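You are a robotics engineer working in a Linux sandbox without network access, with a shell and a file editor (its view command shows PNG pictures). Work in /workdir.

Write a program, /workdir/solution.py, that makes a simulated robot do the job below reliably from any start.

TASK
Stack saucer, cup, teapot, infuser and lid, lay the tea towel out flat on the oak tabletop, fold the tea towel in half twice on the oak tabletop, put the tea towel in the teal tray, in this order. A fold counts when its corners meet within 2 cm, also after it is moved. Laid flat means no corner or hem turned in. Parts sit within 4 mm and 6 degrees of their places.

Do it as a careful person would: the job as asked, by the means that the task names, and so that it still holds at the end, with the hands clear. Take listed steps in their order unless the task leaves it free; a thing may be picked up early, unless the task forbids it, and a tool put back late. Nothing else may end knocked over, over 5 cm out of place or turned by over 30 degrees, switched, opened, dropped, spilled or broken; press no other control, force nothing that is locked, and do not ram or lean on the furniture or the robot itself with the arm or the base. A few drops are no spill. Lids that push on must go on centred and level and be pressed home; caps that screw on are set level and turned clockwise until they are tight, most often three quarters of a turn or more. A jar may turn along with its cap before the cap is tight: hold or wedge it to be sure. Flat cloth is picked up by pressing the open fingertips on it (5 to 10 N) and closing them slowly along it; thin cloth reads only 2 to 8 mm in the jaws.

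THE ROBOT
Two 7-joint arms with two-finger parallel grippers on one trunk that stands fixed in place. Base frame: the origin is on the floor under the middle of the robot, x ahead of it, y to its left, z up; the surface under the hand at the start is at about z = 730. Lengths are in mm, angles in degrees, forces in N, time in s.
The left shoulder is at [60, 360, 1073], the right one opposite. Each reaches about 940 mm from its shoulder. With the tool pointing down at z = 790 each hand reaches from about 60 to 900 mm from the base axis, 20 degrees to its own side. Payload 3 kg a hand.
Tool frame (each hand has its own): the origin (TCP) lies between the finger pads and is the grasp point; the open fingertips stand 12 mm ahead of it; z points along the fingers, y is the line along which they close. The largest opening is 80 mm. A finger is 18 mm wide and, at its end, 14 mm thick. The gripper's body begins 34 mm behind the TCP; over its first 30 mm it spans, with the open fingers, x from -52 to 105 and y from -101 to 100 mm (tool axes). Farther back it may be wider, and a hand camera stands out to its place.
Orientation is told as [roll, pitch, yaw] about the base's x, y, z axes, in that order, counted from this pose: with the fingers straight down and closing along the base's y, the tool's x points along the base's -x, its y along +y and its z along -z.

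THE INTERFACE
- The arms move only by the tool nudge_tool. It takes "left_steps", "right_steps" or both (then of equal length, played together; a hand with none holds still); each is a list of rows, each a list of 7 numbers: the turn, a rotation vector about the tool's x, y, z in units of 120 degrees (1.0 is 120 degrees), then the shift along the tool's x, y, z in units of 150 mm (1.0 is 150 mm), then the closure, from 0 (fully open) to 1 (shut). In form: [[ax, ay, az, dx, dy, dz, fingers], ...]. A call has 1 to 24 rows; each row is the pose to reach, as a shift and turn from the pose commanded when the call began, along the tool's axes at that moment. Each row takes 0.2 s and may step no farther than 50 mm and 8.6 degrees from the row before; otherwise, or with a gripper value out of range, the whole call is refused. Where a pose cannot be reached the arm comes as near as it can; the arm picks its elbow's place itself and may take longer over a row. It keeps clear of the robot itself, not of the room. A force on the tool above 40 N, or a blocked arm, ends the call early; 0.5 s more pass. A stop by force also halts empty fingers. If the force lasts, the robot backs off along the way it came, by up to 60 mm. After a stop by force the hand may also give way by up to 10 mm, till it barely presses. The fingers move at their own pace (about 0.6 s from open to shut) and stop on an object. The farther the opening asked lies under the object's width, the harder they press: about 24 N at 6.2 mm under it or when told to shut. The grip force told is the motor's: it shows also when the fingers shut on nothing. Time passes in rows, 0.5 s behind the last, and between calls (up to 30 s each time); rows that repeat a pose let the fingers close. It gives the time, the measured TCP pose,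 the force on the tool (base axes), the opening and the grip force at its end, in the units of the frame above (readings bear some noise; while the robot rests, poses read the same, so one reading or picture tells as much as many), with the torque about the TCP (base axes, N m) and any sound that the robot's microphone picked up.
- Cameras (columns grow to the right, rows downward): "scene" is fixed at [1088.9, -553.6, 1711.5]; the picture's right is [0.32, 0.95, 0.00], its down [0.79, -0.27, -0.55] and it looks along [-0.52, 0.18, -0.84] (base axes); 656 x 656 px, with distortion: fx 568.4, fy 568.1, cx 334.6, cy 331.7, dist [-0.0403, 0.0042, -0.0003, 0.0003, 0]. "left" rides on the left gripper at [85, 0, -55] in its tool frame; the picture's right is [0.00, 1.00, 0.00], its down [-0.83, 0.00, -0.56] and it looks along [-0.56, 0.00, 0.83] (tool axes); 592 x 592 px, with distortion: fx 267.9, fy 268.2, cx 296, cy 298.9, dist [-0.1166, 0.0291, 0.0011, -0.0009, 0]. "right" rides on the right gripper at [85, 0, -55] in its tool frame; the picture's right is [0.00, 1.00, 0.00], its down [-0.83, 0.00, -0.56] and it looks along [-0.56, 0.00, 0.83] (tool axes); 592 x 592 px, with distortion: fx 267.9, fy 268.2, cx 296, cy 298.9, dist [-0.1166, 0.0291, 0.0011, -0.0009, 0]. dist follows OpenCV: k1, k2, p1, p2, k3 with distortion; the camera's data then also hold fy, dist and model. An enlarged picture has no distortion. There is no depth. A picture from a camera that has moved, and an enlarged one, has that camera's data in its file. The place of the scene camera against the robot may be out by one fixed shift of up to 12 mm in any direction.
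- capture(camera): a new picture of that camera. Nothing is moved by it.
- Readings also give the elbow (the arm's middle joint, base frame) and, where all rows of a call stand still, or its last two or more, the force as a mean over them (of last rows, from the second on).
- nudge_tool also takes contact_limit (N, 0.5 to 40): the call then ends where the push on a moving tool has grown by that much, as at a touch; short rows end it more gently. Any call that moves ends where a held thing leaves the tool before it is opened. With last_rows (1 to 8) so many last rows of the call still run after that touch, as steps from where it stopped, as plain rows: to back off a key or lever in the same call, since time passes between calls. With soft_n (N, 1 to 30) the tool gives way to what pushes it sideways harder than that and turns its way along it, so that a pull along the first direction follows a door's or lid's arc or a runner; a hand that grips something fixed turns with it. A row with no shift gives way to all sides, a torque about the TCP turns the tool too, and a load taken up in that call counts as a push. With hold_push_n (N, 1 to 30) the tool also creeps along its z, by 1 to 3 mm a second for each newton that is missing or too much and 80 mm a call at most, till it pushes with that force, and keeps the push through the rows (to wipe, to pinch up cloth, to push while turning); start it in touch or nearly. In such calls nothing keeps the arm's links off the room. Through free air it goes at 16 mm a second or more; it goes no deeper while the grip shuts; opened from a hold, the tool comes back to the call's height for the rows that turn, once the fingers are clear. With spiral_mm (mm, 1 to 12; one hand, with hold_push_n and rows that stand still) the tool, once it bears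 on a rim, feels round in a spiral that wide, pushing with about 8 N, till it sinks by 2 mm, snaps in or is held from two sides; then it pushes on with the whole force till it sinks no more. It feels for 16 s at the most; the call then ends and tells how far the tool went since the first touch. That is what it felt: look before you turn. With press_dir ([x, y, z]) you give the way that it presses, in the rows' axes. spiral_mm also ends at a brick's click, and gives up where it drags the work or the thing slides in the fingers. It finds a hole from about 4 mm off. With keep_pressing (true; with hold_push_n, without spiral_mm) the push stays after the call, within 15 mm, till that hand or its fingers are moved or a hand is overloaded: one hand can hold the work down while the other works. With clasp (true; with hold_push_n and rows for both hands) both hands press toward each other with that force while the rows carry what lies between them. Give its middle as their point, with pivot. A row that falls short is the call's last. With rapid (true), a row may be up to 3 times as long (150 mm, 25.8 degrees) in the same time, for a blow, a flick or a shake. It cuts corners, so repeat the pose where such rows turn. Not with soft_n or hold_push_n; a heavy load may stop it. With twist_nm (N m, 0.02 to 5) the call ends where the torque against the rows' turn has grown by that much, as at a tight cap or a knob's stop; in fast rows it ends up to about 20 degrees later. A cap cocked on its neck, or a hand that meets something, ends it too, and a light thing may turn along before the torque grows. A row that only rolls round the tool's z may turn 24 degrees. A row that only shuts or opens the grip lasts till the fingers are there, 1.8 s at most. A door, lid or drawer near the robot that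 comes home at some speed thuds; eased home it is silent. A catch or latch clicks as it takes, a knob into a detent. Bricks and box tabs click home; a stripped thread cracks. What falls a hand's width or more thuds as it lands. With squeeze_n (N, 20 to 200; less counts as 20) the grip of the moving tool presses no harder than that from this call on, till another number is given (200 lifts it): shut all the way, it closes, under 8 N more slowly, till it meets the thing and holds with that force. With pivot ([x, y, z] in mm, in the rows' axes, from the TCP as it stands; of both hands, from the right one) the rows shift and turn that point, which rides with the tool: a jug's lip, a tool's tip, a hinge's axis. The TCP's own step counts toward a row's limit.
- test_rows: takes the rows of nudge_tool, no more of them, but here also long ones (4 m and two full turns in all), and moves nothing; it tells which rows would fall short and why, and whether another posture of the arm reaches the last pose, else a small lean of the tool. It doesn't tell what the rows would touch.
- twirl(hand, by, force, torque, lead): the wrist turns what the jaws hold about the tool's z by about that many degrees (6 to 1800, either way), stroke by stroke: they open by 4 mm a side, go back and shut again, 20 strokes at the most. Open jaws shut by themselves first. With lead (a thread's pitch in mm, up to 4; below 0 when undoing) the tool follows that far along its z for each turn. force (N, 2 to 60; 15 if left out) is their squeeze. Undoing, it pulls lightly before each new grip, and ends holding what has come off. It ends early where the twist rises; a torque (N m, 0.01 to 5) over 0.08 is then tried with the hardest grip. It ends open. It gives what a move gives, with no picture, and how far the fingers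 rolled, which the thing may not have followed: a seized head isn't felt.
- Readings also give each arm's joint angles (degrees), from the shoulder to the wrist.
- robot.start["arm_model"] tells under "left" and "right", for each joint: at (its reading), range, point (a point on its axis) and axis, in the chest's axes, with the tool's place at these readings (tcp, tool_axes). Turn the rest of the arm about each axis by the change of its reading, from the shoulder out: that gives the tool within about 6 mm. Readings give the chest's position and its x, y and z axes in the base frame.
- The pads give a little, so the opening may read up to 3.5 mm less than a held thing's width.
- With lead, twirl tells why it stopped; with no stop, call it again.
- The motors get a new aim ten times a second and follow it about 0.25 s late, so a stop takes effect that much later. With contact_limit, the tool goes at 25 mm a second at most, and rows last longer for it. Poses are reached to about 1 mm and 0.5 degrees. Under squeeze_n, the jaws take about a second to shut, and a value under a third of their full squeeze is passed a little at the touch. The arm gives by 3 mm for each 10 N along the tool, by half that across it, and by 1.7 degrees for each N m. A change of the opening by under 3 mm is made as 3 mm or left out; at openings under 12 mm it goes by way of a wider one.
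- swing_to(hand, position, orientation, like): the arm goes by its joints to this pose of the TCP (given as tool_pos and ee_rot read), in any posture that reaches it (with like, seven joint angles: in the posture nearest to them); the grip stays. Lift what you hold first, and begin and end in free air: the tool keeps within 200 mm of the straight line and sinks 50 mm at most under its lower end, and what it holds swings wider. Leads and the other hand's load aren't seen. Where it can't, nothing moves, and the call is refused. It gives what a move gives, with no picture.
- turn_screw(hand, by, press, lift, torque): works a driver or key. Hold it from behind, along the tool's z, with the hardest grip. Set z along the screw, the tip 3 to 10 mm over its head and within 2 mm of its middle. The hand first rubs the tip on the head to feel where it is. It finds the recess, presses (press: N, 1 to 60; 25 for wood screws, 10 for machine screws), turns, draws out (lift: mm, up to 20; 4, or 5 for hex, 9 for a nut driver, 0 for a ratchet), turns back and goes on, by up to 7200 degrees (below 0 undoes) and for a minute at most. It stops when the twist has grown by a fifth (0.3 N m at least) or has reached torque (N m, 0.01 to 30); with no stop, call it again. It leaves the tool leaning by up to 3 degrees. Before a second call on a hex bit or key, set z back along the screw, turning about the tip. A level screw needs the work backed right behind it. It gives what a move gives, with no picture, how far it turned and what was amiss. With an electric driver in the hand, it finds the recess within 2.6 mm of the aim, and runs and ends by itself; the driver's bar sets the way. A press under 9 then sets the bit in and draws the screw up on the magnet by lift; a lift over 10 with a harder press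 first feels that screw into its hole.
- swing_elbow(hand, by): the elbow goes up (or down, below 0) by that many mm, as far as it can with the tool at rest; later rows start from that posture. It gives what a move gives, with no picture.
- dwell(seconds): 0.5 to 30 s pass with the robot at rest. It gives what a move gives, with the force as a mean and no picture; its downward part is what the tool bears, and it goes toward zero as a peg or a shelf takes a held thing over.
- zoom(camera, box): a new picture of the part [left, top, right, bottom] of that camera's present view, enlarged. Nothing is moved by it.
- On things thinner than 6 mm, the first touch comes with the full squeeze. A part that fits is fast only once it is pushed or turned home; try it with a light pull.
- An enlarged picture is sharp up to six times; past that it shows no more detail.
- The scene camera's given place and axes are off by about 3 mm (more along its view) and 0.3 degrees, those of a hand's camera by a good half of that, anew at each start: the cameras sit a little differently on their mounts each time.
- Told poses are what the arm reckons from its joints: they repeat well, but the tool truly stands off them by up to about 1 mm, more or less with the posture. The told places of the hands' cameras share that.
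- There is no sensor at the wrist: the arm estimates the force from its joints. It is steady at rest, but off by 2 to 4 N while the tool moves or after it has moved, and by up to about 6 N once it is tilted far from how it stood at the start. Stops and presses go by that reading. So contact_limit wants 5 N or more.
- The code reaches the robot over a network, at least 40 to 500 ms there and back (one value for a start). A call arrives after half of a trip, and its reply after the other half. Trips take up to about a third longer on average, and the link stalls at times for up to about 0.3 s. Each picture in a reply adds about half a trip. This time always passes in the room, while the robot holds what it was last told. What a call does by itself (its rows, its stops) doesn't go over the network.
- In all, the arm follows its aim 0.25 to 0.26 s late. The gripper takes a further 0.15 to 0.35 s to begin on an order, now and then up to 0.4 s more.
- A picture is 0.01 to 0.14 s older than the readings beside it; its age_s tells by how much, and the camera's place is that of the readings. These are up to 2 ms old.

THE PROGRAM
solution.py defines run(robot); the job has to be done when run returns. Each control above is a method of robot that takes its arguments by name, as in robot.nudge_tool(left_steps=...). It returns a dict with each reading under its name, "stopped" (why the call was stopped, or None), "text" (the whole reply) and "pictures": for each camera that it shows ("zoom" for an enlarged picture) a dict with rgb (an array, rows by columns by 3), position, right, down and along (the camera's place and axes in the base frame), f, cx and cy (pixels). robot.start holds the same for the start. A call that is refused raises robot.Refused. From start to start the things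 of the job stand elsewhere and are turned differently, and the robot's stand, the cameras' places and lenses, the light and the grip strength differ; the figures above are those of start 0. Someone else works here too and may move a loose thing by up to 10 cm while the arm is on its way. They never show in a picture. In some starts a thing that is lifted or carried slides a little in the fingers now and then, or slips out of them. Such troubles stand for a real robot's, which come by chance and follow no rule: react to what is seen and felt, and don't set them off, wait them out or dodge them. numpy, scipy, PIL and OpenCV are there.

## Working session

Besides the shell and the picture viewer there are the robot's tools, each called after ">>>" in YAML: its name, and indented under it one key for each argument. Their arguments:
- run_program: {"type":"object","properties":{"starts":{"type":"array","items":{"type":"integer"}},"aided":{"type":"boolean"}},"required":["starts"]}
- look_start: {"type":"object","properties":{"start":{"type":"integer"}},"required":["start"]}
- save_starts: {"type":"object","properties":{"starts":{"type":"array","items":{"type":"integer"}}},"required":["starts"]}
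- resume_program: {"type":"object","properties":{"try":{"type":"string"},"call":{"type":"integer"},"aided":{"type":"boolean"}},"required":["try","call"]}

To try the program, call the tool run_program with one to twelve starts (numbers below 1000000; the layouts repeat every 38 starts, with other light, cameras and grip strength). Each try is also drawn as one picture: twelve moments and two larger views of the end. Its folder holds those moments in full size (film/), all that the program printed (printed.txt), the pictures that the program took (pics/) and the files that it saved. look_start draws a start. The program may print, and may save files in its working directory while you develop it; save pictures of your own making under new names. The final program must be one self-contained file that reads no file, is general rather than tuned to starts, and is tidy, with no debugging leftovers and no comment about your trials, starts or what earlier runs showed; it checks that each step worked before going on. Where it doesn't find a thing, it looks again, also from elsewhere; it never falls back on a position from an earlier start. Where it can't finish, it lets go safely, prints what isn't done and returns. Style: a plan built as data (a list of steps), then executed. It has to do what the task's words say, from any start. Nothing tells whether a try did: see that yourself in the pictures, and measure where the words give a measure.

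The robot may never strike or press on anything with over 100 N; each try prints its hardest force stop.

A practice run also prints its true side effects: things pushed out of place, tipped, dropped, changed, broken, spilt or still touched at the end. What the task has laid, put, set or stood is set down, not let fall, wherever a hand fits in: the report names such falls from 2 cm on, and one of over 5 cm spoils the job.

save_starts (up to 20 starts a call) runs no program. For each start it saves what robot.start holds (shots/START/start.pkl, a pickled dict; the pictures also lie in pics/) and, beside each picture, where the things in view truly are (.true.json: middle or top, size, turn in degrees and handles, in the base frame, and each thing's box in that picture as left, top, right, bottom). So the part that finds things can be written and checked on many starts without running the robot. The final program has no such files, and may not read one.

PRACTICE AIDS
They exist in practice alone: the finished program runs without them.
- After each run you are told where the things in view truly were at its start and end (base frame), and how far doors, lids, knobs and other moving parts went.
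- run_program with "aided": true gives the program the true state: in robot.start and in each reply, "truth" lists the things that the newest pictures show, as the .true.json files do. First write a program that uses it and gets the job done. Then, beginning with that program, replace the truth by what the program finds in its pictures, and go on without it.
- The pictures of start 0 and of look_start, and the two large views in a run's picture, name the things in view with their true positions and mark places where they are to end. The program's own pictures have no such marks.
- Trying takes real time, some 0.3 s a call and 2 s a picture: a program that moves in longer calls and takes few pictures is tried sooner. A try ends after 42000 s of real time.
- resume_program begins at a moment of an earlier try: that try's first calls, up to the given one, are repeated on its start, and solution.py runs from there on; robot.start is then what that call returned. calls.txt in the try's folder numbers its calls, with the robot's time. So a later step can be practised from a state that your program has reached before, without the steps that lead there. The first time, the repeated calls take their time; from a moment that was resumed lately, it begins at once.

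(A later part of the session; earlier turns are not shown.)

```bash
cd /workdir; cat dev/fold.py dev/main.py dev/hooks.py dev/dev_main.py dev/dbg.py dev/poses.py dev/e31.py dev/mock.py
```

```text
# ---------------------------------------------------------------- folding

INSET = 21.0
SCOOP_IN = 18.0
PACKET = TOWEL / 2
HEADINGS = np.arange(-180.0, 180.0, 15.0)


def fold_path(low, brush):
    """The crease's way down, as distances from its end and heights. The hems first brush the table, then trail."""
    return ((low + brush + 30.0, low + 30.0), (low + brush + 10.0, low + 7.0), (low + 10.0, low - 12.0),
            (0.45 * low, 0.6 * low), (0.0, 27.0), (-45.0, 35.0))


def off_free_table(job, points, margin):
    """A cost for cloth that lies at these points, near a tray or the table's edge."""
    return lacking(np.minimum(clear_of_trays(job, points), -job.table.outside(TABLE_HALF, points)), margin, 3.0)


def piece_cost(job, middles, angles, size):
    """The same for whole rectangles of this size, with their first side along the headings."""
    return np.max([off_free_table(job, middles + bearing(angles) * u * size[0] + bearing(angles + 90.0) * v * size[1], 16.0)
                   for u, v in product((-0.5, 0.0, 0.5), repeat=2)], 0)


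def creasing_cost(job, middles, angles, length):
    """How badly the hands, back to back, could pinch the ends of lines of this length."""
    costs = []
    for line in (angles, angles + 180.0):
        half, places = bearing(line) * (length / 2 - INSET), at_height(middles, TABLE_Z + 22.0)
        costs.append(stage_cost(job, {"left": (places - half, line), "right": (places + half, line + 180.0)}, 300.0))
    return np.minimum(*costs)


def move_folded(job, frame, goal):
    """Slides the folded towel by its middle from one frame to another, and looks at it there."""
    turned = wrap(goal.angle - frame.angle)
    slide(job, [(0.0, frame.centre, frame.angle + yaw) for yaw in (0.0, 90.0)], goal.centre - frame.centre, turned)
    job.towel, job.crease = goal.centre, job.crease + turned
    job.outline = see_towel(job, closely=True); miss(job, 'slid')


def check_fold(job, wanted):
    """Checks that the towel's outline is the rectangle that a fold of this size gives."""
    frame, size = job.outline.box(job.crease)
    corners, deepest = job.outline.dents(frame, size)
    note('fold', job.table.local(job.towel), job.table.local(frame.centre), frame.angle - job.table.angle, size, corners, deepest, job.outline.area / wanted.prod(), 'towel'); miss(job, 'fold'); study(job)
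    if np.abs(size - wanted).max() > 22.0 or deepest > 25.0:
        raise Failed("the towel's edges do not meet")


def line_options(job, ends, gap):
    """Costs and poses for pinching both ends of a line, at best with the hands back to back."""
    angle, options = heading(ends[1] - ends[0]), []
    for first in HANDS:
        for cost, poses in press_pairs(job, {first: [(0.0, ends[0], angle)], other(first): [(0.0, ends[1], angle)]}, gap):
            facing = sum(np.dot(axes[:, 0], np.mean(ends, 0) - p) > 0.0 for p, axes in poses.values())
            options.append((cost + 15.0 * facing, poses))
    return options


def bring_within_reach(job, frame, size):
    """Slides the towel to where both hands can pinch its middle line, the frame's u, if they can't do so well here."""
    def pinching(there):
        ends = there.at(np.array([-1.0, 1.0]) * (size[0] / 2 - INSET), 0.0)
        return min((cost for cost, _ in line_options(job, ends, 60.0)), default=IMPOSSIBLE)

    middles, angles = job.table.grid(220.0, 140.0, 20.0)[:, :, None], frame.angle + np.arange(-90.0, 91.0, 15.0)
    moving = 60.0 + piece_cost(job, middles, angles, size) + norm(middles - frame.centre) / 10.0 + np.abs(angles - frame.angle) / 5.0
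    best, goal = pinching(frame), None
    here = best
    for flat in np.argsort(moving + creasing_cost(job, middles, angles, size[0]), axis=None)[RANKS[:10]]:
        i, j, k = np.unravel_index(flat, moving.shape)
        there = Frame(middles[i, j, 0], angles[k])
        if moving[i, j, k] < best:
            best, goal = min((best, goal), (moving[i, j, k] + pinching(there), there), key=lambda option: option[0])
    note('within', here, best)
    if goal:
        move_folded(job, frame, goal)


def pinch_middle_line(job, outline, frame, size, grip):
    """Pinches the towel with both hands near the ends of its middle line, the frame's u."""
    reach = size[0] / 2 - INSET
    ends = [frame.at(u, outline.edges_across(frame, u * 0.8).mean()) for u in (-reach, reach)]
    note('ends', [job.table.local(e) for e in ends], 'towel')
    if not pinch(job, reachable(job, line_options(job, ends, grip.gap), grip.gap), grip):
        raise Failed("the towel's middle line was not gripped")


def fold_lays(job, hang, path, outlook):
    """The ways to lay down the towel that hangs from the hands, with costs; outlook gives those for the next step."""
    aim = job.rig.aim
    line = aim["right"][0] - aim["left"][0]
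    span = norm(line)
    grid = np.meshgrid(np.arange(-260.0, 201.0, 20.0), np.arange(-160.0, 141.0, 20.0), HEADINGS, (1.0, -1.0))
    u, v, angle, side = (x.ravel() for x in grid)
    grips = [yaw_of(aim[hand][1]) - heading(line) for hand in HANDS]
    lays = Lays(*job.table.at(u, v).T[:2], job.table.angle + angle, side, *grips)
    turned = np.abs(wrap(lays.angle - heading(line)))
    costs = turned / 6.0 + norm(lays.at(0.0, path[0][0]) - at_height(aim["left"][0] + line / 2, TABLE_Z)) / 25.0
    costs += piece_cost(job, lays.at(0.0, (path[1][0] - 10.0) / 2), lays.angle, (span + 2 * INSET, path[1][0] + 10.0))
    best = np.flatnonzero((costs < 90.0) & (turned < 125.0))
    lays = lays[best]
    stages = lays.stages(span, path)
    costs = costs[best] + sum(stage_cost(job, stages[i], upright) for i, upright in ((0, 50.0), (2, 50.0), (4, 150.0), (5, 10.0))) / 2
    for hand in HANDS:
        roll = wrist_roll(hand, *stages[0][hand]) - wrist_roll(hand, aim[hand][0], yaw_of(aim[hand][1]))
        costs += IMPOSSIBLE * (np.abs(roll) > 170.0)
    return lays, costs + outlook(lays.at(0.0, hang / 2 - 16.0), lays.onward())


def lay_fold(job, hang, path, outlook):
    """Lifts the pinched line till both halves hang together, and lays them down."""
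    span = norm(job.rig.aim["right"][0] - job.rig.aim["left"][0])
    lays, costs = fold_lays(job, hang, path, outlook)
    lift = raised(job, HANDS, path[0][1] + 10.0)
    lay = lays[choose(job, "lay the fold down", costs, lambda index: legs_through(
        job, [lift] + lays[index].stages(span, path)))]
    convey(job, [lift], step=30.0); miss(job, 'hang', lay.onward())
    convey(job, lay.stages(span, path)[:3], 28.0); miss(job, 'brush', lay.onward())
    convey(job, lay.stages(span, path)[3:5], 28.0); miss(job, 'down', lay.onward())
    release(job, HANDS, 24.0, lay.stages(span, path)[5:])
    job.towel, job.crease = lay.at(0.0, hang / 2 - 16.0), float(lay.onward())
    job.outline = see_towel(job, closely=True)


def fold_across(job):
    """Folds the flat towel so that its short edges meet."""
    frame, size = job.outline.box(job.table.angle + 90.0)
    pinch_middle_line(job, job.outline, frame, size, ONE_LAYER)
    lay_fold(job, PACKET[0], fold_path(194.0, 55.0), lambda middles, creases: np.minimum(creasing_cost(job, middles, creases, PACKET[0]), 80.0))
    check_fold(job, TOWEL / (2, 1) + 4.0)


def tray_frame(job):
    """The teal tray's frame, with v pointing to the free part of the table."""
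    return Frame(job.tray.centre, job.table.angle + wrap(job.tray.angle - job.table.angle, 180.0))


def boarding_cost(job, middles, creases):
    """How far packets lie from the place beside the tray, with the crease toward it, from which they go in."""
    tray = tray_frame(job)
    return np.minimum(np.abs(wrap(creases - tray.angle + 90.0)) / 2.0, 25.0) + norm(middles - tray.at(0.0, 220.0)) / 15.0


def fold_again(job):
    """Folds the towel at right angles to its first crease."""
    bring_within_reach(job, *job.outline.box(job.crease))
    pinch_middle_line(job, job.outline, *job.outline.box(job.crease), TWO_LAYERS); miss(job, 'pinch2')
    lay_fold(job, PACKET[1], fold_path(120.0, 100.0), lambda middles, creases: boarding_cost(job, middles, creases))
    check_fold(job, PACKET[::-1] + 4.0)


def put_away(job):
    """Takes the packet by its last crease and draws it over the rim into the tray."""
    see_tray(job)
    tray = tray_frame(job)
    frame, size = job.outline.box(job.crease)
    if abs(wrap(frame.angle - tray.angle + 90.0)) > 20.0 or abs(tray.local(frame.centre)[0]) > 50.0:
        move_folded(job, frame, Frame(tray.at(0.0, 225.0), tray.angle - 90.0))
        frame, size = job.outline.box(job.crease)
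    grip = frame.at(size[0] / 2 - SCOOP_IN, 0.0)
    options = [option for hand in HANDS for option in press_poses(job, hand, [(0.0, grip, frame.angle + 90.0)], SCOOP.gap)]

    def stages_of(poses):
        (hand, (p, axes)), = poses.items()
        yaw = yaw_of(axes) + tray.angle - 90.0 - frame.angle
        return [{hand: (p + UP * 25.0, yaw_of(axes))}] + [
            {hand: (tray.at(0.0, v, h), yaw)} for v, h in ((130, 68), (70, 70), (0, 62), (-52, 45), (-47, 28))]

    poses = reachable(job, [(cost + sum(stage_cost(job, x) for x in stages_of(poses)[1:4]), poses) for cost, poses in options], SCOOP.gap)
    if not pinch(job, poses, SCOOP):
        raise Failed("the packet was not gripped")
    miss(job, 'scoop')
    convey(job, stages_of(poses)[:3], step=20.0); miss(job, 'rim'); convey(job, stages_of(poses)[3:], step=20.0); miss(job, 'in')
    release(job, list(poses), 26.0)
    job.towel = tray.centre
    job.outline = see_towel(job)
    note('tray', tray.local(job.outline.rim).min(0), tray.local(job.outline.rim).max(0), 'towel'); miss(job, 'tray'); study(job)
    if tray.outside(TRAY_HALF, job.outline.rim).max() > 0.0 or job.outline.area < 0.85 * PACKET.prod():
        raise Failed("the towel does not lie inside the tray")


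# ---------------------------------------------------------------- the plan

@dataclass
class Step:
    """What is to be done, by which action, how often it may be tried, and how many steps to go back if it fails."""
    what: str
    action: object
    tries: int
    back: int = 0


PLAN = [
    Step("find the table and the things on it", survey, 2),
    Step("stand the cup on the saucer", partial(stack, part=CUP, base=SAUCER), 4),
    Step("stand the teapot on the cup", partial(stack, part=TEAPOT, base=CUP), 4),
    Step("put the infuser in the teapot", partial(stack, part=INFUSER, base=TEAPOT), 4),
    Step("put the lid on the infuser", partial(stack, part=LID, base=INFUSER), 4),
    Step("find where the teal tray leaves room", see_tray, 1),
    Step("lay the tea towel out flat", lay_flat, 16),
    Step("fold the tea towel in half", fold_across, 5, back=1),
    Step("fold the tea towel in half again", fold_again, 4, back=2),
    Step("put the tea towel in the teal tray", put_away, 3, back=3),
]


def leave(job):
    """Sets down whatever the hands still hold and takes them clear."""
    for action in (set_down_cloth, lambda job: job.park("left"), lambda job: job.park("right")):
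        try:
            action(job)
        except (Failed, job.rig.robot.Refused) as failure:
            print("While leaving:", failure)


def run(robot):
    job, index, tries = Job(robot), 0, [0] * len(PLAN)
    begin(job)
    while index < len(PLAN) and tries[index] < PLAN[index].tries and go_on(job, PLAN[index]):
        step = PLAN[index]
        tries[index] += 1
        try:
            step.action(job)
            index += 1
        except (Failed, robot.Refused) as failure:
            note('FAILED', step.what, failure, job.rig.reading['time_s'])
            job.failures.append(str(failure))
            index -= step.back
    leave(job)
    for step in PLAN[index:]:
        print("Not done:", step.what)

LIMIT = 300.0
T0 = []
def begin(job):
    JOB.append(job)
    global SCOOP, SCOOP_IN
    if START % 2: SCOOP, SCOOP_IN = Grip(46.0, 18.0, 3.0, 0.0), 10.0
def go_on(job, step):
    t = job.rig.reading['time_s']; note('STEP', step.what, t)
    if step.action is lay_flat:
        T0.append(t)
        return t - T0[0] < LIMIT
    return True
def study(job):
    try:
        C = np.array(truth(job.rig, 'tea towel')['own_corners'], float); mid = job.outline.middle
        if norm(C - C.mean(0)).max() > 70: return
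        c = C.mean(0); out = heading(mid - c); posts, options = job.posts(), []
        for hand, dy, lean in product(HANDS, (0., 25., -25.), (-10., 5., 20.)):
            axes = tool_axes(out + dy + 180.0, -lean); p = c - axes @ (CAMERA_AXES[2] * 200. + CAMERA_AT)
            axes2 = tool_axes(out + dy, lean); p2 = c - axes2 @ (CAMERA_AXES[2] * 200. + CAMERA_AT)
            for q, a in ((p, axes), (p2, axes2)):
                look = a @ CAMERA_AXES[2]
                if np.dot(look[:2], (mid - c)[:2]) > 0: options.append((job.pose_cost(hand, q, a, OPEN, posts) + abs(dy) / 3 - 40 * look[2] + norm(q - job.rig.aim[hand][0]) / 100, hand, q, a))
        hand = job.go_to_best(options); job.rig.zoom(hand, c, 45.0); note('study', 'towel')
    except Failed as e: note('study failed', e)

_run = run
def run(robot):
    try: _run(robot)
    except Exception:
        import traceback; log(traceback.format_exc())


# ---- development only
import os, pickle, re, sys
START = int(re.search(r'start(\d+)', os.getcwd()).group(1)) if re.search(r'start(\d+)', os.getcwd()) else -1
LOG = open('log.txt', 'a', buffering=1) if START >= 0 else sys.stdout
TRUTH = {}
JOB = []
NCALL = [0]
def log(*a): print(*a, file=LOG)
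def r1(v): return np.round(np.asarray(v, float), 1).tolist()
STD = ('time_s', 'left_', 'right_', 'chest', 'left joints', 'right joints')
_call = Rig.call
def _logged(self, control, **kw):
    t = time.time()
    if not TRUTH:
        for th in self.robot.start.get('truth') or []: TRUTH[th['name']] = th
    rep = _call(self, control, **kw); NCALL[0] += 1
    for th in rep.get('truth') or []: TRUTH[th['name']] = th
    s = '#%d %s' % (NCALL[0], control)
    if control in ('nudge_tool', 'swing_to', 'dwell'):
        for h in HANDS:
            if h+'_steps' in kw or kw.get('hand') == h:
                s += ' %s[%d] %s %s F%s w%.1f/%.0f' % (h[0].upper(), len(kw.get(h+'_steps', [])), rep[h+'_tool_pos'], rep[h+'_ee_rot'], rep.get(h+'_mean force', rep[h+'_wrist_force']), rep[h+'_width'], rep[h+'_finger_force'])
        s += ' t=%s' % rep['time_s']
    else: s += ' %s' % kw.get('camera', '')
    if control == 'test_rows' and not any('would fall' in k for k in rep): return rep
    if control in ('capture', 'zoom'):
        pic = list(rep['pictures'].values())[0]
        os.makedirs('shots', exist_ok=True)
        cv2.imwrite('shots/%03d.png' % NCALL[0], np.asarray(pic['rgb'])[..., ::-1])
        pickle.dump(dict(pic={k: v for k, v in pic.items() if k != 'rgb'}, truth=dict(TRUTH), camera=kw['camera'], control=control,
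                         cast=self.cast.get(kw['camera']), reading={k: v for k, v in self.reading.items() if k not in ('pictures', 'text', 'truth', 'arm_model')}), open('shots/%03d.pkl' % NCALL[0], 'wb'))
    extra = [l for l in rep.get('text', '').split('\n') if l and not l.startswith(STD)] if control not in ('capture', 'zoom') else []
    log(s, 'real=%.0f' % (time.time()-t), ('STOP ' + str(rep['stopped'])) if rep.get('stopped') else '', *[e for e in extra if e != rep.get('stopped')])
    return rep
Rig.call = _logged
def truth(rig, name):
    if not TRUTH:
        for th in rig.robot.start.get('truth') or []: TRUTH[th['name']] = th
    return TRUTH[name]
def corners(rig, say=True):
    t = truth(rig, 'tea towel'); C = np.array(t['own_corners'])
    if say: log('   towel', C.astype(int).tolist(), t['lies_open'], t['top_z'], 'sides', [int(norm(C[i]-C[(i+1) % 4])) for i in range(4)])
    return C

NAMES = dict(saucer='blue-rimmed saucer', cup='wide teacup', teapot='little teapot', infuser='tea infuser', lid='teapot lid')
def fmt(a):
    if isinstance(a, Part):
        t = TRUTH.get(NAMES[a.name])
        if not t: return a.name
        c = np.array(t['centre'], float)-(14*bearing(t['yaw']) if a is CUP else 0)
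        return '%s[true %s y%d t%d]' % (a.name, r1(c), t['yaw'], t['tilt'])
    if isinstance(a, Placing): return 'foot%s tilt%s h%.0f' % (r1(a.foot), r1(np.degrees(a.axis[:2])), a.handle)
    if isinstance(a, Frame): return 'frame%s %.1f' % (r1(a.centre[:2]), a.angle)
    if isinstance(a, View): return ''
    if isinstance(a, Outline): return 'outline(%.0f%% sure %.2f)' % (a.area/TOWEL.prod()*100, a.sure.mean())
    if isinstance(a, str) and a == 'towel':
        t = TRUTH.get('tea towel')
        if not t or not JOB or not JOB[0].table: return a
        return 'TRUE%s %s' % (str([np.round(JOB[0].table.local(c)).astype(int).tolist() for c in t['own_corners']]).replace(' ', ''), t['lies_open'])
    if isinstance(a, str) and a == 'low' and 'tea towel' in TRUTH:
        C = np.array(TRUTH['tea towel']['own_corners']); i = np.argsort(C[:, 2]); return 'LOW%d%s next+%d' % (i[0], str(C[i[0]].astype(int).tolist()).replace(' ', ''), C[i[1], 2] - C[i[0], 2])
    if isinstance(a, str) and a == 'held' and 'tea towel' in TRUTH:
        C = np.array(TRUTH['tea towel']['own_corners']); rig = JOB[0].rig
        return ' '.join('%s:c%d@%d' % (h[0], np.argmin(norm(C - rig.pose(h)[0])), norm(C - rig.pose(h)[0]).min()) for h in HANDS) + ' sides' + str([int(norm(C[i] - C[(i + 1) % 4])) for i in range(4)]).replace(' ', '')
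    if isinstance(a, (float, np.floating)): return '%.2f' % a
    if isinstance(a, np.ndarray): return str(r1(a))
    if isinstance(a, (tuple, list)): return '(' + ' '.join(fmt(x) for x in a) + ')'
    return str(a)
def note(*a): log('   >', *[fmt(x) for x in a])
POSES = {0: ([561.0, -400.0], 0.0, [493.0, -701.0], -2.0), 1: ([711.0, -50.0], 0.0, [643.0, -353.0], -1.0), 2: ([644.0, 78.0], 45.0, [783.0, -198.0], 47.0), 3: ([611.0, -50.0], 0.0, [537.0, -345.0], -3.0), 4: ([611.0, -400.0], 0.0, [490.0, -695.0], -5.0), 5: ([611.0, -400.0], 0.0, [543.0, -700.0], 1.0), 6: ([611.0, -50.0], 0.0, [524.0, -345.0], 5.0), 7: ([661.0, 0.0], 0.0, [622.0, -304.0], -3.0), 8: ([561.0, -400.0], 0.0, [475.0, -712.0], 0.0), 9: ([680.0, 43.0], 45.0, [825.0, -234.0], 46.0), 10: ([644.0, 149.0], 45.0, [824.0, -87.0], 46.0), 11: ([711.0, -50.0], 0.0, [607.0, -350.0], 1.0), 12: ([680.0, 114.0], 45.0, [817.0, -166.0], 43.0), 13: ([680.0, 43.0], 45.0, [823.0, -226.0], 47.0), 14: ([680.0, 43.0], 45.0, [812.0, -248.0], 42.0), 15: ([611.0, -50.0], 0.0, [533.0, -353.0], -3.0), 16: ([611.0, -50.0], 0.0, [519.0, -351.0], 0.0), 17: ([661.0, 0.0], 0.0, [623.0, -301.0], -2.0), 18: ([680.0, 43.0], 45.0, [851.0, -217.0], 45.0), 19: ([611.0, -50.0], 0.0, [524.0, -347.0], -5.0), 20: ([680.0, 114.0], 45.0, [836.0, -144.0], 42.0), 21: ([611.0, -50.0], 0.0, [521.0, -358.0], -2.0), 22: ([680.0, 43.0], 45.0, [845.0, -197.0], 46.0), 23: ([680.0, 43.0], 45.0, [839.0, -238.0], 45.0), 24: ([680.0, 43.0], 45.0, [853.0, -209.0], 47.0), 25: ([611.0, -50.0], 0.0, [498.0, -354.0], -1.0), 26: ([511.0, -50.0], 0.0, [436.0, -351.0], 0.0), 27: ([511.0, -50.0], 0.0, [438.0, -351.0], 1.0), 28: ([661.0, 0.0], 0.0, [580.0, -306.0], -3.0), 29: ([644.0, 78.0], 45.0, [803.0, -178.0], 40.0), 30: ([680.0, 43.0], 45.0, [847.0, -207.0], 40.0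), 31: ([680.0, 43.0], 45.0, [829.0, -221.0], 45.0), 32: ([511.0, -350.0], 0.0, [416.0, -652.0], 4.0), 33: ([661.0, 0.0], 0.0, [557.0, -295.0], -6.0), 34: ([644.0, 78.0], 45.0, [787.0, -205.0], 49.0), 35: ([611.0, -50.0], 0.0, [560.0, -340.0], -3.0), 36: ([680.0, 43.0], 45.0, [845.0, -198.0], 46.0), 37: ([680.0, 43.0], 45.0, [828.0, -227.0], 40.0)}

def setup(job):
    c, a, b, ba = POSES[START % 38]; job.table = tb = Frame((*c, 0), a)
    job.tray = Frame((*b, 0), ba) if b else Frame(tb.at(-80, -300), a)
    job.tea_tray = Frame(tb.at(-71, 278), tb.angle); z = 4.
    for p in PARTS: job.placings[p] = Placing(tb.at(-176, 230, z), UP, tb.angle); z += p.seat
    job.placings[SAUCER] = Placing(tb.at(-176, 230, 4.), UP); job.towel = tb.at(-80, -20)
    job.placings[Part('other', 110., 72., 0, (), ())] = Placing(tb.at(0, 290, 4.), UP)
def true_outline(job):
    C = np.array(truth(job.rig, 'tea towel')['own_corners'], float); o = Outline.__new__(Outline)
    if np.cross(C[1] - C[0], C[2] - C[1])[2] < 0: C = C[::-1]
    o.rim = np.vstack([np.linspace(C[i], C[(i + 1) % 4], int(norm(C[i] - C[(i + 1) % 4]) / 2), endpoint=False) for i in range(4)]); o.middle = C.mean(0)
    return o
def miss(job, what, angle=None):
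    C = np.array(truth(job.rig, 'tea towel')['own_corners'], float)
    if angle is None: angle = job.table.angle if job.crease is None else job.crease
    L = Frame(C.mean(0), angle).local(C); f = lambda v: str(np.round(v).astype(int).tolist()).replace(' ', '')
    D = [norm(C[i] - C[j]) for i, j in ((0, 3), (1, 2), (0, 1), (3, 2), (0, 2), (1, 3))]
    log('   > MISS', what, f(L), 'f1', f(D[:2]), 'max', int(max(D)), 'w', [job.rig.width(h) for h in HANDS if job.holds(h)], 't', job.rig.reading['time_s'])
def run(robot):
    job = Job(robot); JOB.append(job); setup(job)
    try:
        job.outline = true_outline(job)
        fold_across(job); fold_again(job); put_away(job)
    except Exception:
        import traceback; log(traceback.format_exc())
# smoke test of solution.py on a kinematics-free mock robot: python dev/mock.py START [-v]
import sys, pickle, json, inspect as insp, numpy as np, cv2, time
from scipy.spatial.transform import Rotation
G={'__name__':'sol'}; exec(compile(open('/workdir/solution.py').read(),'solution.py','exec'),G)
globals().update({k:G[k] for k in ('Frame','TOOL_DOWN','CAMERA_AT','CAMERA_AXES','UP','Placing','PARTS','bearing','norm','unit','at_height')})
N=int(sys.argv[1]); S=pickle.load(open('/workdir/shots/%d/start.pkl'%N,'rb')); T={}
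for c in ('scene','left','right'):
    d=json.load(open('/workdir/shots/%d/pics/000_%s.true.json'%(N,c)))
    for t in (d if isinstance(d,list) else d['things']): T[t['name']]=t
t=T['oak tabletop']; TB=Frame(np.array(t.get('top',t.get('centre')),float),t['yaw']+90)
def rect(u,v,a,b): return TB.at(u+np.array([-a,a,a,-a])/2,v+np.array([-b,-b,b,b])/2)
class Mock:
    class Refused(Exception): pass
    def __init__(s):
        s.start=dict(S,truth=list(T.values())); s.r={k:v for k,v in S.items() if k not in('pictures','truth')}; s.t=0; s.state='heap'; s.rounds=0; s.calls=0
        s.pose={h:(np.array(S[h+'_tool_pos'],float),Rotation.from_euler('xyz',S[h+'_ee_rot'],degrees=True).as_matrix()@TOOL_DOWN) for h in('left','right')}
    def reply(s,stopped=None,**k):
        for h,(p,a) in s.pose.items(): s.r[h+'_tool_pos']=p.round(2).tolist(); s.r[h+'_ee_rot']=Rotation.from_matrix(a@TOOL_DOWN).as_euler('xyz',degrees=True).round(2).tolist()
        s.r['time_s']=round(s.t,1); s.calls+=1; return dict(s.r,stopped=stopped,text='',**k)
    def frames(s): return {f.function:f.frame.f_locals for f in insp.stack(0)}
    def nudge_tool(s,**k):
        F=s.frames(); stopped=None
        for h in('left','right'):
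            rows=k.get(h+'_steps')
            if not rows: continue
            R=np.array(rows); assert 1<=len(R)<=24 and R.shape[1]==7 and np.isfinite(R).all()
            assert norm(np.diff(np.vstack([np.zeros(3),R[:,3:6]*150]),axis=0)).max()<=(150.01 if k.get('rapid') else 50.01)
            q=Rotation.from_rotvec(np.vstack([np.zeros(3),R[:,:3]*120]),degrees=True); d=(q[:-1].inv()*q[1:]).as_rotvec(degrees=True)
            assert np.all((norm(d)<(25.8 if k.get('rapid') else 8.61))|((norm(d[:,:2])<1e-3)&(norm(d)<24))),d
            p,a=s.pose[h]; r=R[-1].copy()
            if 'stretch' in F: stopped='touch'; r[3:6]*=max(0,1-(30 if F['stretch']['longest']>400 else 60)/2/norm(r[3:6]*150))
            if 'lower' in F and 'contact_limit' in k: stopped='touch'; r[3:6]*=1-F['lower']['beyond']/norm(r[3:6]*150)
            p,a=p+a@r[3:6]*150,a@q[-1].as_matrix()
            if 'hold_push_n' in k: p=at_height(p,744.)
            s.pose[h]=(p,a); w=80*(1-r[6]); part=next((f['part'] for f in F.values() if isinstance(f.get('part'),G['Part'])),None)
            s.r[h+'_width']=w if w>1 else part.jaws[1] if part and part.jaws else 2.0
            if 'lay_fold' in F: s.lay=(F['lay_fold'].get('lay'),F['lay_fold']['hang'])
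        s.t+=0.2*len(R)+0.8
        if 'release' in F and F['release']['hands']: s.dropped=s.pose[F['release']['hands'][0]][0]
        if 'spread' in F and 'stretch' in F: s.rounds+=1
        for name in('spread','draw_onto_table','fold_across','fold_again','put_away'):
            if name in F and 'release' in F and 'move_folded' not in F: s.state=name
        return s.reply(stopped)
    def test_rows(s,**k):
        assert all(len(v)<=24 for v in k.values()); return {'text':''}
    def dwell(s,**k): return s.reply()
    def towel(s):
        F=s.frames()
        if 'take_next_corner' in F:
            f=F['take_next_corner']; tip=at_height(f['place'],730); p=at_height(f['held'],730); w=np.cross(UP,unit(p-tip))*np.sign(np.cross(p-tip,TB.u)[2])*150
            return np.array([tip,p,tip+w])
        J=G['JOB'][0]
        def fr(a,b): return Frame(J.towel,J.crease).at(np.array([-a,a,a,-a])/2,np.array([-b,-b,b,b])/2)
        if s.state=='draw_onto_table' and s.rounds==1: return np.array([TB.at(-276,-160),TB.at(60,-160),TB.at(116,-100),TB.at(116,110),TB.at(-276,110)])
        if s.state=='fold_across' or (s.state=='fold_again' and 'bring_within_reach' in F): return fr(199,275)
        if s.state=='fold_again': return fr(140,198)
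        if s.state=='put_away': return G['tray_frame'](J).at(np.array([-99,99,99,-99]),np.array([-70,-70,70,70]))
        if s.state=='heap': return TB.at([-70,-105,-20,80,-10],[30,-75,-40,100,70])
        return rect(-120,G['lane'](J),340,270) if s.state=='spread' else rect(-80,G['lane'](J),397,273)
    def capture(s,camera,name=None):
        pic=dict(S['pictures'][camera])
        if camera!='scene':
            p,a=s.pose[camera]; ax=CAMERA_AXES@a.T; pic.update(position=p+a@CAMERA_AT,right=ax[0],down=ax[1],along=ax[2])
        n=pic['rgb'].shape[0]; px=np.stack(np.meshgrid(np.arange(n),np.arange(n)),-1).reshape(-1,1,2).astype(np.float32)
        xy=cv2.undistortPoints(px,np.array([[pic['f'],0,pic['cx']],[0,pic['fy'],pic['cy']],[0,0,1]]),np.array(pic['dist'],float))[:,0]
        ray=np.c_[xy,np.ones(len(xy))]@np.array([pic['right'],pic['down'],pic['along']]); o=np.array(pic['position'])
        rgb=np.full((n*n,3),90,np.uint8)
        for poly,h,col in((rect(0,0,572,840),0,(185,144,98)),(rect(-71,278,350,240),14,(150,95,62)),(rect(-80,-300,250,182),35,(50,125,125)),(s.towel(),2,(190,200,70))):
            P=o+ray*((730+h-o[2])/np.minimum(ray[:,2:],-1e-3)); m=np.zeros((1500,1500),np.uint8)
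            cv2.fillPoly(m,[((poly[:,:2]+[200,900])*16).astype(np.int32)],1,shift=4); ij=np.clip(np.round(P[:,:2]+[200,900]),0,1499).astype(int)
            rgb[m[ij[:,1],ij[:,0]]>0]=col
        F=s.frames()
        if 'take_lowest_corner' in F:
            top=s.pose[F['take_lowest_corner']['holder']][0]; L=400 if F['take_short_edge']['count']==0 else 450; tip=top+[40,-30,-L]
            V=G['View'](dict(pic,rgb=np.zeros((n,n,3),np.uint8))); m=np.full((n,n,3),90,np.uint8)
            for poly in ([tip,tip+[60,60,80],tip+[0,0,200],tip+[-60,-60,80]],): cv2.fillPoly(m,[V.project(np.array(poly)).astype(np.int32)],(190,200,70))
            rgb=m
        pic['rgb']=rgb.reshape(n,n,3); return s.reply(pictures={name or camera:pic})
    def zoom(s,camera,box): return s.capture(camera,'zoom')
AT=[(-176,230),(-41,230),(47,307),(-106,353),(-193,353)]
G['search_parts']=lambda views,parts,table,taken=():{p:Placing(TB.at(*AT[PARTS.index(p)],4.),UP) for p in parts}
G['handle_heading']=lambda v,p,pl: pl.handle or TB.angle+90
G['fit_part']=lambda v,p,g,search=6.:(Placing(g.foot.copy(),g.axis,g.handle),0.7)
G['mark_match']=lambda *a,**k:0.9
G['study']=lambda job:None; G['START']=N; G['LIMIT']=900
if 'log' in G:
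    cv2.imwrite=lambda *a:None; G['os'].makedirs=lambda *a,**k:None; G['open']=lambda *a:open('/dev/null','wb')
    G['log']=lambda *a: print(*[(str(x)[-700:] if 'Traceback' in str(x) else str(x))[:1500 if 'Traceback' in str(x) else 200] for x in a]) if '-v' in sys.argv or any(k in ' '.join(map(str,a)) for k in('FAILED','Traceback')) else None
m=Mock(); t=time.time(); G['run'](m); print(N,'state',m.state,'sim s',round(m.t),'calls',m.calls,'cpu %.0f'%(time.time()-t))
```

```bash
cd /workdir; for d in runs/062_*; do if grep -q "MISS pinch2" $d/log.txt; then echo $d; grep -E "MISS|> fold|> pinch .*|> tray" $d/log.txt | sed -n '/MISS hang/,$p' | cut -c1-170 | head -24; fi; done
```

```text
runs/062_start457
   > MISS hang [[-2,138,38],[14,-138,36],[-8,-136,40],[-4,137,37]] f1 [2,22] max 275 w [3.1, 3.4] t 485.4
   > MISS brush [[1,137,1],[4,-139,1],[-1,-137,1],[-3,139,1]] f1 [4,5] max 277 w [3.1, 3.4] t 488.0
   > MISS down [[1,138,1],[1,-138,1],[1,-138,5],[-2,138,5]] f1 [5,4] max 276 w [3.1, 3.1] t 490.8
   > fold [-176.8, -61.0, 2.0] [-176.4, -61.0, 0.0] -179.79 [201.0, 276.9] [4.6, 3.3, 0.4, 1.4] 3.89 1.02 TRUE[[-81,-198,1],[-82,78,1],[-82,78,5],[-78,-198,5]] 0.51
   > MISS fold [[1,138,1],[1,-138,1],[1,-138,5],[-2,138,5]] f1 [5,4] max 276 w [] t 508.8
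   > pinch ((7.60 6.60) (5.70 2.80)) TRUE[[-80,-183,1],[-80,61,1],[-80,60,5],[-77,-183,5]] 0.46
   > MISS pinch2 [[1,122,1],[0,-122,1],[0,-121,5],[-2,122,5]] f1 [5,4] max 244 w [7.6, 5.7] t 528.1
   > MISS hang [[-3,-8,23],[2,6,21],[4,13,28],[-3,-12,28]] f1 [6,10] max 26 w [7.6, 5.7] t 530.8
runs/062_start458
   > MISS hang [[-1,137,38],[-3,-137,37],[2,-137,37],[2,137,40]] f1 [4,6] max 274 w [3.5, 3.5] t 621.8
   > MISS brush [[-8,135,1],[-5,-136,1],[1,-137,1],[12,138,1]] f1 [20,6] max 275 w [3.5, 3.5] t 625.0
   > MISS down [[-2,137,2],[-3,-138,3],[1,-138,1],[4,139,1]] f1 [7,5] max 276 w [3.5, 3.5] t 627.6
   > fold [-61.3, -21.4, 2.0] [-61.5, -21.0, 0.0] 0.05 [199.6, 277.6] [2.6, 6.2, 1.3, 0.5] 3.90 1.02 TRUE[[-160,114,2],[-162,-161,3],[-157,-161,1],[-154,116,1]] 0.52
   > MISS fold [[-2,137,2],[-3,-138,3],[1,-138,1],[4,139,1]] f1 [7,5] max 276 w [] t 641.2
   > pinch ((5.50 1.30) (5.20 0.00)) TRUE[[-158,99,2],[-160,-142,3],[-150,-157,1],[-150,110,1]] 0.48
   > MISS pinch2 [[-4,121,2],[-6,-120,3],[4,-134,1],[5,133,1]] f1 [14,17] max 266 w [5.5, 5.2] t 661.3
   > MISS hang [[-75,-8,1],[75,-14,2],[86,6,1],[-86,17,1]] f1 [28,23] max 172 w [5.5, 5.2] t 663.6
   > MISS brush [[-37,-23,2],[45,-2,2],[48,25,1],[-56,0,1]] f1 [30,26] max 106 w [5.5, 5.2] t 667.2
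   > MISS down [[-47,-21,1],[53,-8,1],[46,24,1],[-52,4,1]] f1 [25,33] max 106 w [5.8, 5.2] t 669.2
   > fold [-79.7, -8.1, 2.0] [-76.1, -7.4, 0.0] -52.41 [174.7, 159.5] [0.5, 19.2, 13.5, 13.3] 23.59 0.99 TRUE[[-96,90,1],[-82,-12,1],[-51,-5,1],[-70,94,1]] 0.26
   > MISS fold [[-48,-21,1],[54,-8,1],[46,24,1],[-52,5,1]] f1 [26,33] max 106 w [] t 682.7
runs/062_start463
   > MISS hang [[40,126,41],[-44,-131,37],[-40,-128,38],[44,133,38]] f1 [9,5] max 278 w [3.1, 3.1] t 370.3
   > MISS brush [[9,131,3],[-13,-137,1],[-7,-135,1],[11,140,1]] f1 [9,6] max 278 w [3.1, 3.1] t 373.4
   > MISS down [[-1,134,1],[-4,-139,2],[1,-136,1],[3,141,1]] f1 [8,6] max 280 w [3.1, 3.1] t 376.3
   > fold [-59.3, -42.7, 2.0] [-59.1, -42.4, 0.0] 14.84 [201.3, 278.4] [1.3, 6.0, 2.8, 2.0] 4.33 1.03 TRUE[[-187,64,1],[-119,-200,2],[-115,-196,1],[-185,73,1]] 0.52
   > MISS fold [[-1,133,1],[-4,-139,2],[1,-136,1],[3,141,1]] f1 [9,6] max 280 w [] t 389.5
   > pinch ((4.90 6.60) (3.60 1.00)) TRUE[[-174,48,2],[-117,-184,3],[-111,-186,2],[-175,69,1]] 0.46
   > MISS pinch2 [[0,115,2],[-5,-123,3],[0,-127,2],[5,135,1]] f1 [21,6] max 262 w [4.9, 3.6] t 407.2
   > pinch ((2.60 31.60)) TRUE[[-184,24,1],[-134,-171,4],[-108,-189,3],[-160,74,1]] 0.46
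   > pinch ((2.60 12.80)) TRUE[[72,2,11],[135,11,46],[0,-143,1],[118,-277,97]] 0.3
   > pinch ((3.10 2.20) (3.10 1.00)) TRUE[[96,-173,1],[98,102,1],[-260,104,1],[-265,-171,1]] 0.93
   > MISS hang [[-40,-127,42],[45,129,39],[41,129,38],[-45,-131,37]] f1 [8,4] max 274 w [3.1, 3.1] t 624.0
   > MISS brush [[0,-134,4],[11,136,1],[2,136,1],[-13,-138,1]] f1 [14,9] max 274 w [3.1, 3.1] t 627.2
   > MISS down [[5,-136,5],[3,137,1],[-4,137,3],[-4,-139,8]] f1 [10,7] max 276 w [3.1, 3.1] t 629.8
   > fold [-60.1, -44.4, 2.0] [-59.9, -43.5, 0.0] 15.18 [201.7, 279.2] [1.8, 4.7, 2.8, 1.9] 3.12 1.03 TRUE[[-112,-197,5],[-184,67,1],[-190,65,3],[-119,-202,8]] 0.52
   > MISS fold [[4,-136,5],[3,137,1],[-3,137,3],[-4,-139,8]] f1 [9,7] max 276 w [] t 643.0
   > pinch ((5.70 2.70) (4.90 31.50)) TRUE[[-114,-183,5],[-182,49,1],[-186,47,3],[-120,-188,8]] 0.46
   > MISS pinch2 [[6,-120,5],[0,122,1],[-4,121,3],[-2,-123,8]] f1 [8,5] max 244 w [5.7, 4.9] t 662.7
   > MISS hang [[7,-9,28],[0,5,23],[-4,19,29],[-3,-15,29]] f1 [11,16] max 33 w [5.7, 5.2] t 664.8
runs/062_start465
   > MISS hang [[134,11,39],[-137,-15,34],[-135,-9,34],[138,14,41]] f1 [5,7] max 276 w [3.1, 3.4] t 415.8
   > MISS brush [[-6,-133,12],[-4,139,5],[0,135,5],[10,-141,15]] f1 [18,6] max 281 w [3.1, 3.4] t 420.5
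   > MISS down [[-3,-135,3],[-2,141,2],[1,136,1],[4,-142,2]] f1 [10,5] max 282 w [2.8, 3.4] t 423.2
   > fold [-96.9, -19.6, 2.0] [-96.9, -19.6, 0.0] -89.63 [199.9, 279.2] [3.7, 3.8, 2.9, 1.5] 2.60 1.02 TRUE[[-235,81,3],[40,79,2],[38,77,1],[-242,74,2]] 0.52
   > MISS fold [[-3,-135,3],[-2,140,2],[1,137,1],[4,-142,2]] f1 [10,4] max 282 w [] t 436.7
   > pinch ((5.60 0.10) (5.90 6.30)) TRUE[[-222,75,3],[21,82,2],[23,79,1],[-235,65,2]] 0.46
   > MISS pinch2 [[0,-119,3],[-7,125,2],[-4,126,1],[10,-132,2]] f1 [17,3] max 258 w [5.6, 5.9] t 458.1
   > MISS hang [[2,-84,3],[-17,82,2],[-11,89,1],[27,-87,2]] f1 [26,9] max 180 w [5.6, 5.6] t 460.7
   > pinch ((3.60 10.00)) TRUE[[-265,-66,1],[-99,71,1],[-120,-2,20],[-201,-97,1]] 0.32
   > pinch ((3.40 15.40)) TRUE[[-89,-4,2],[26,166,113],[-104,-98,1],[60,-143,11]] 0.37
```

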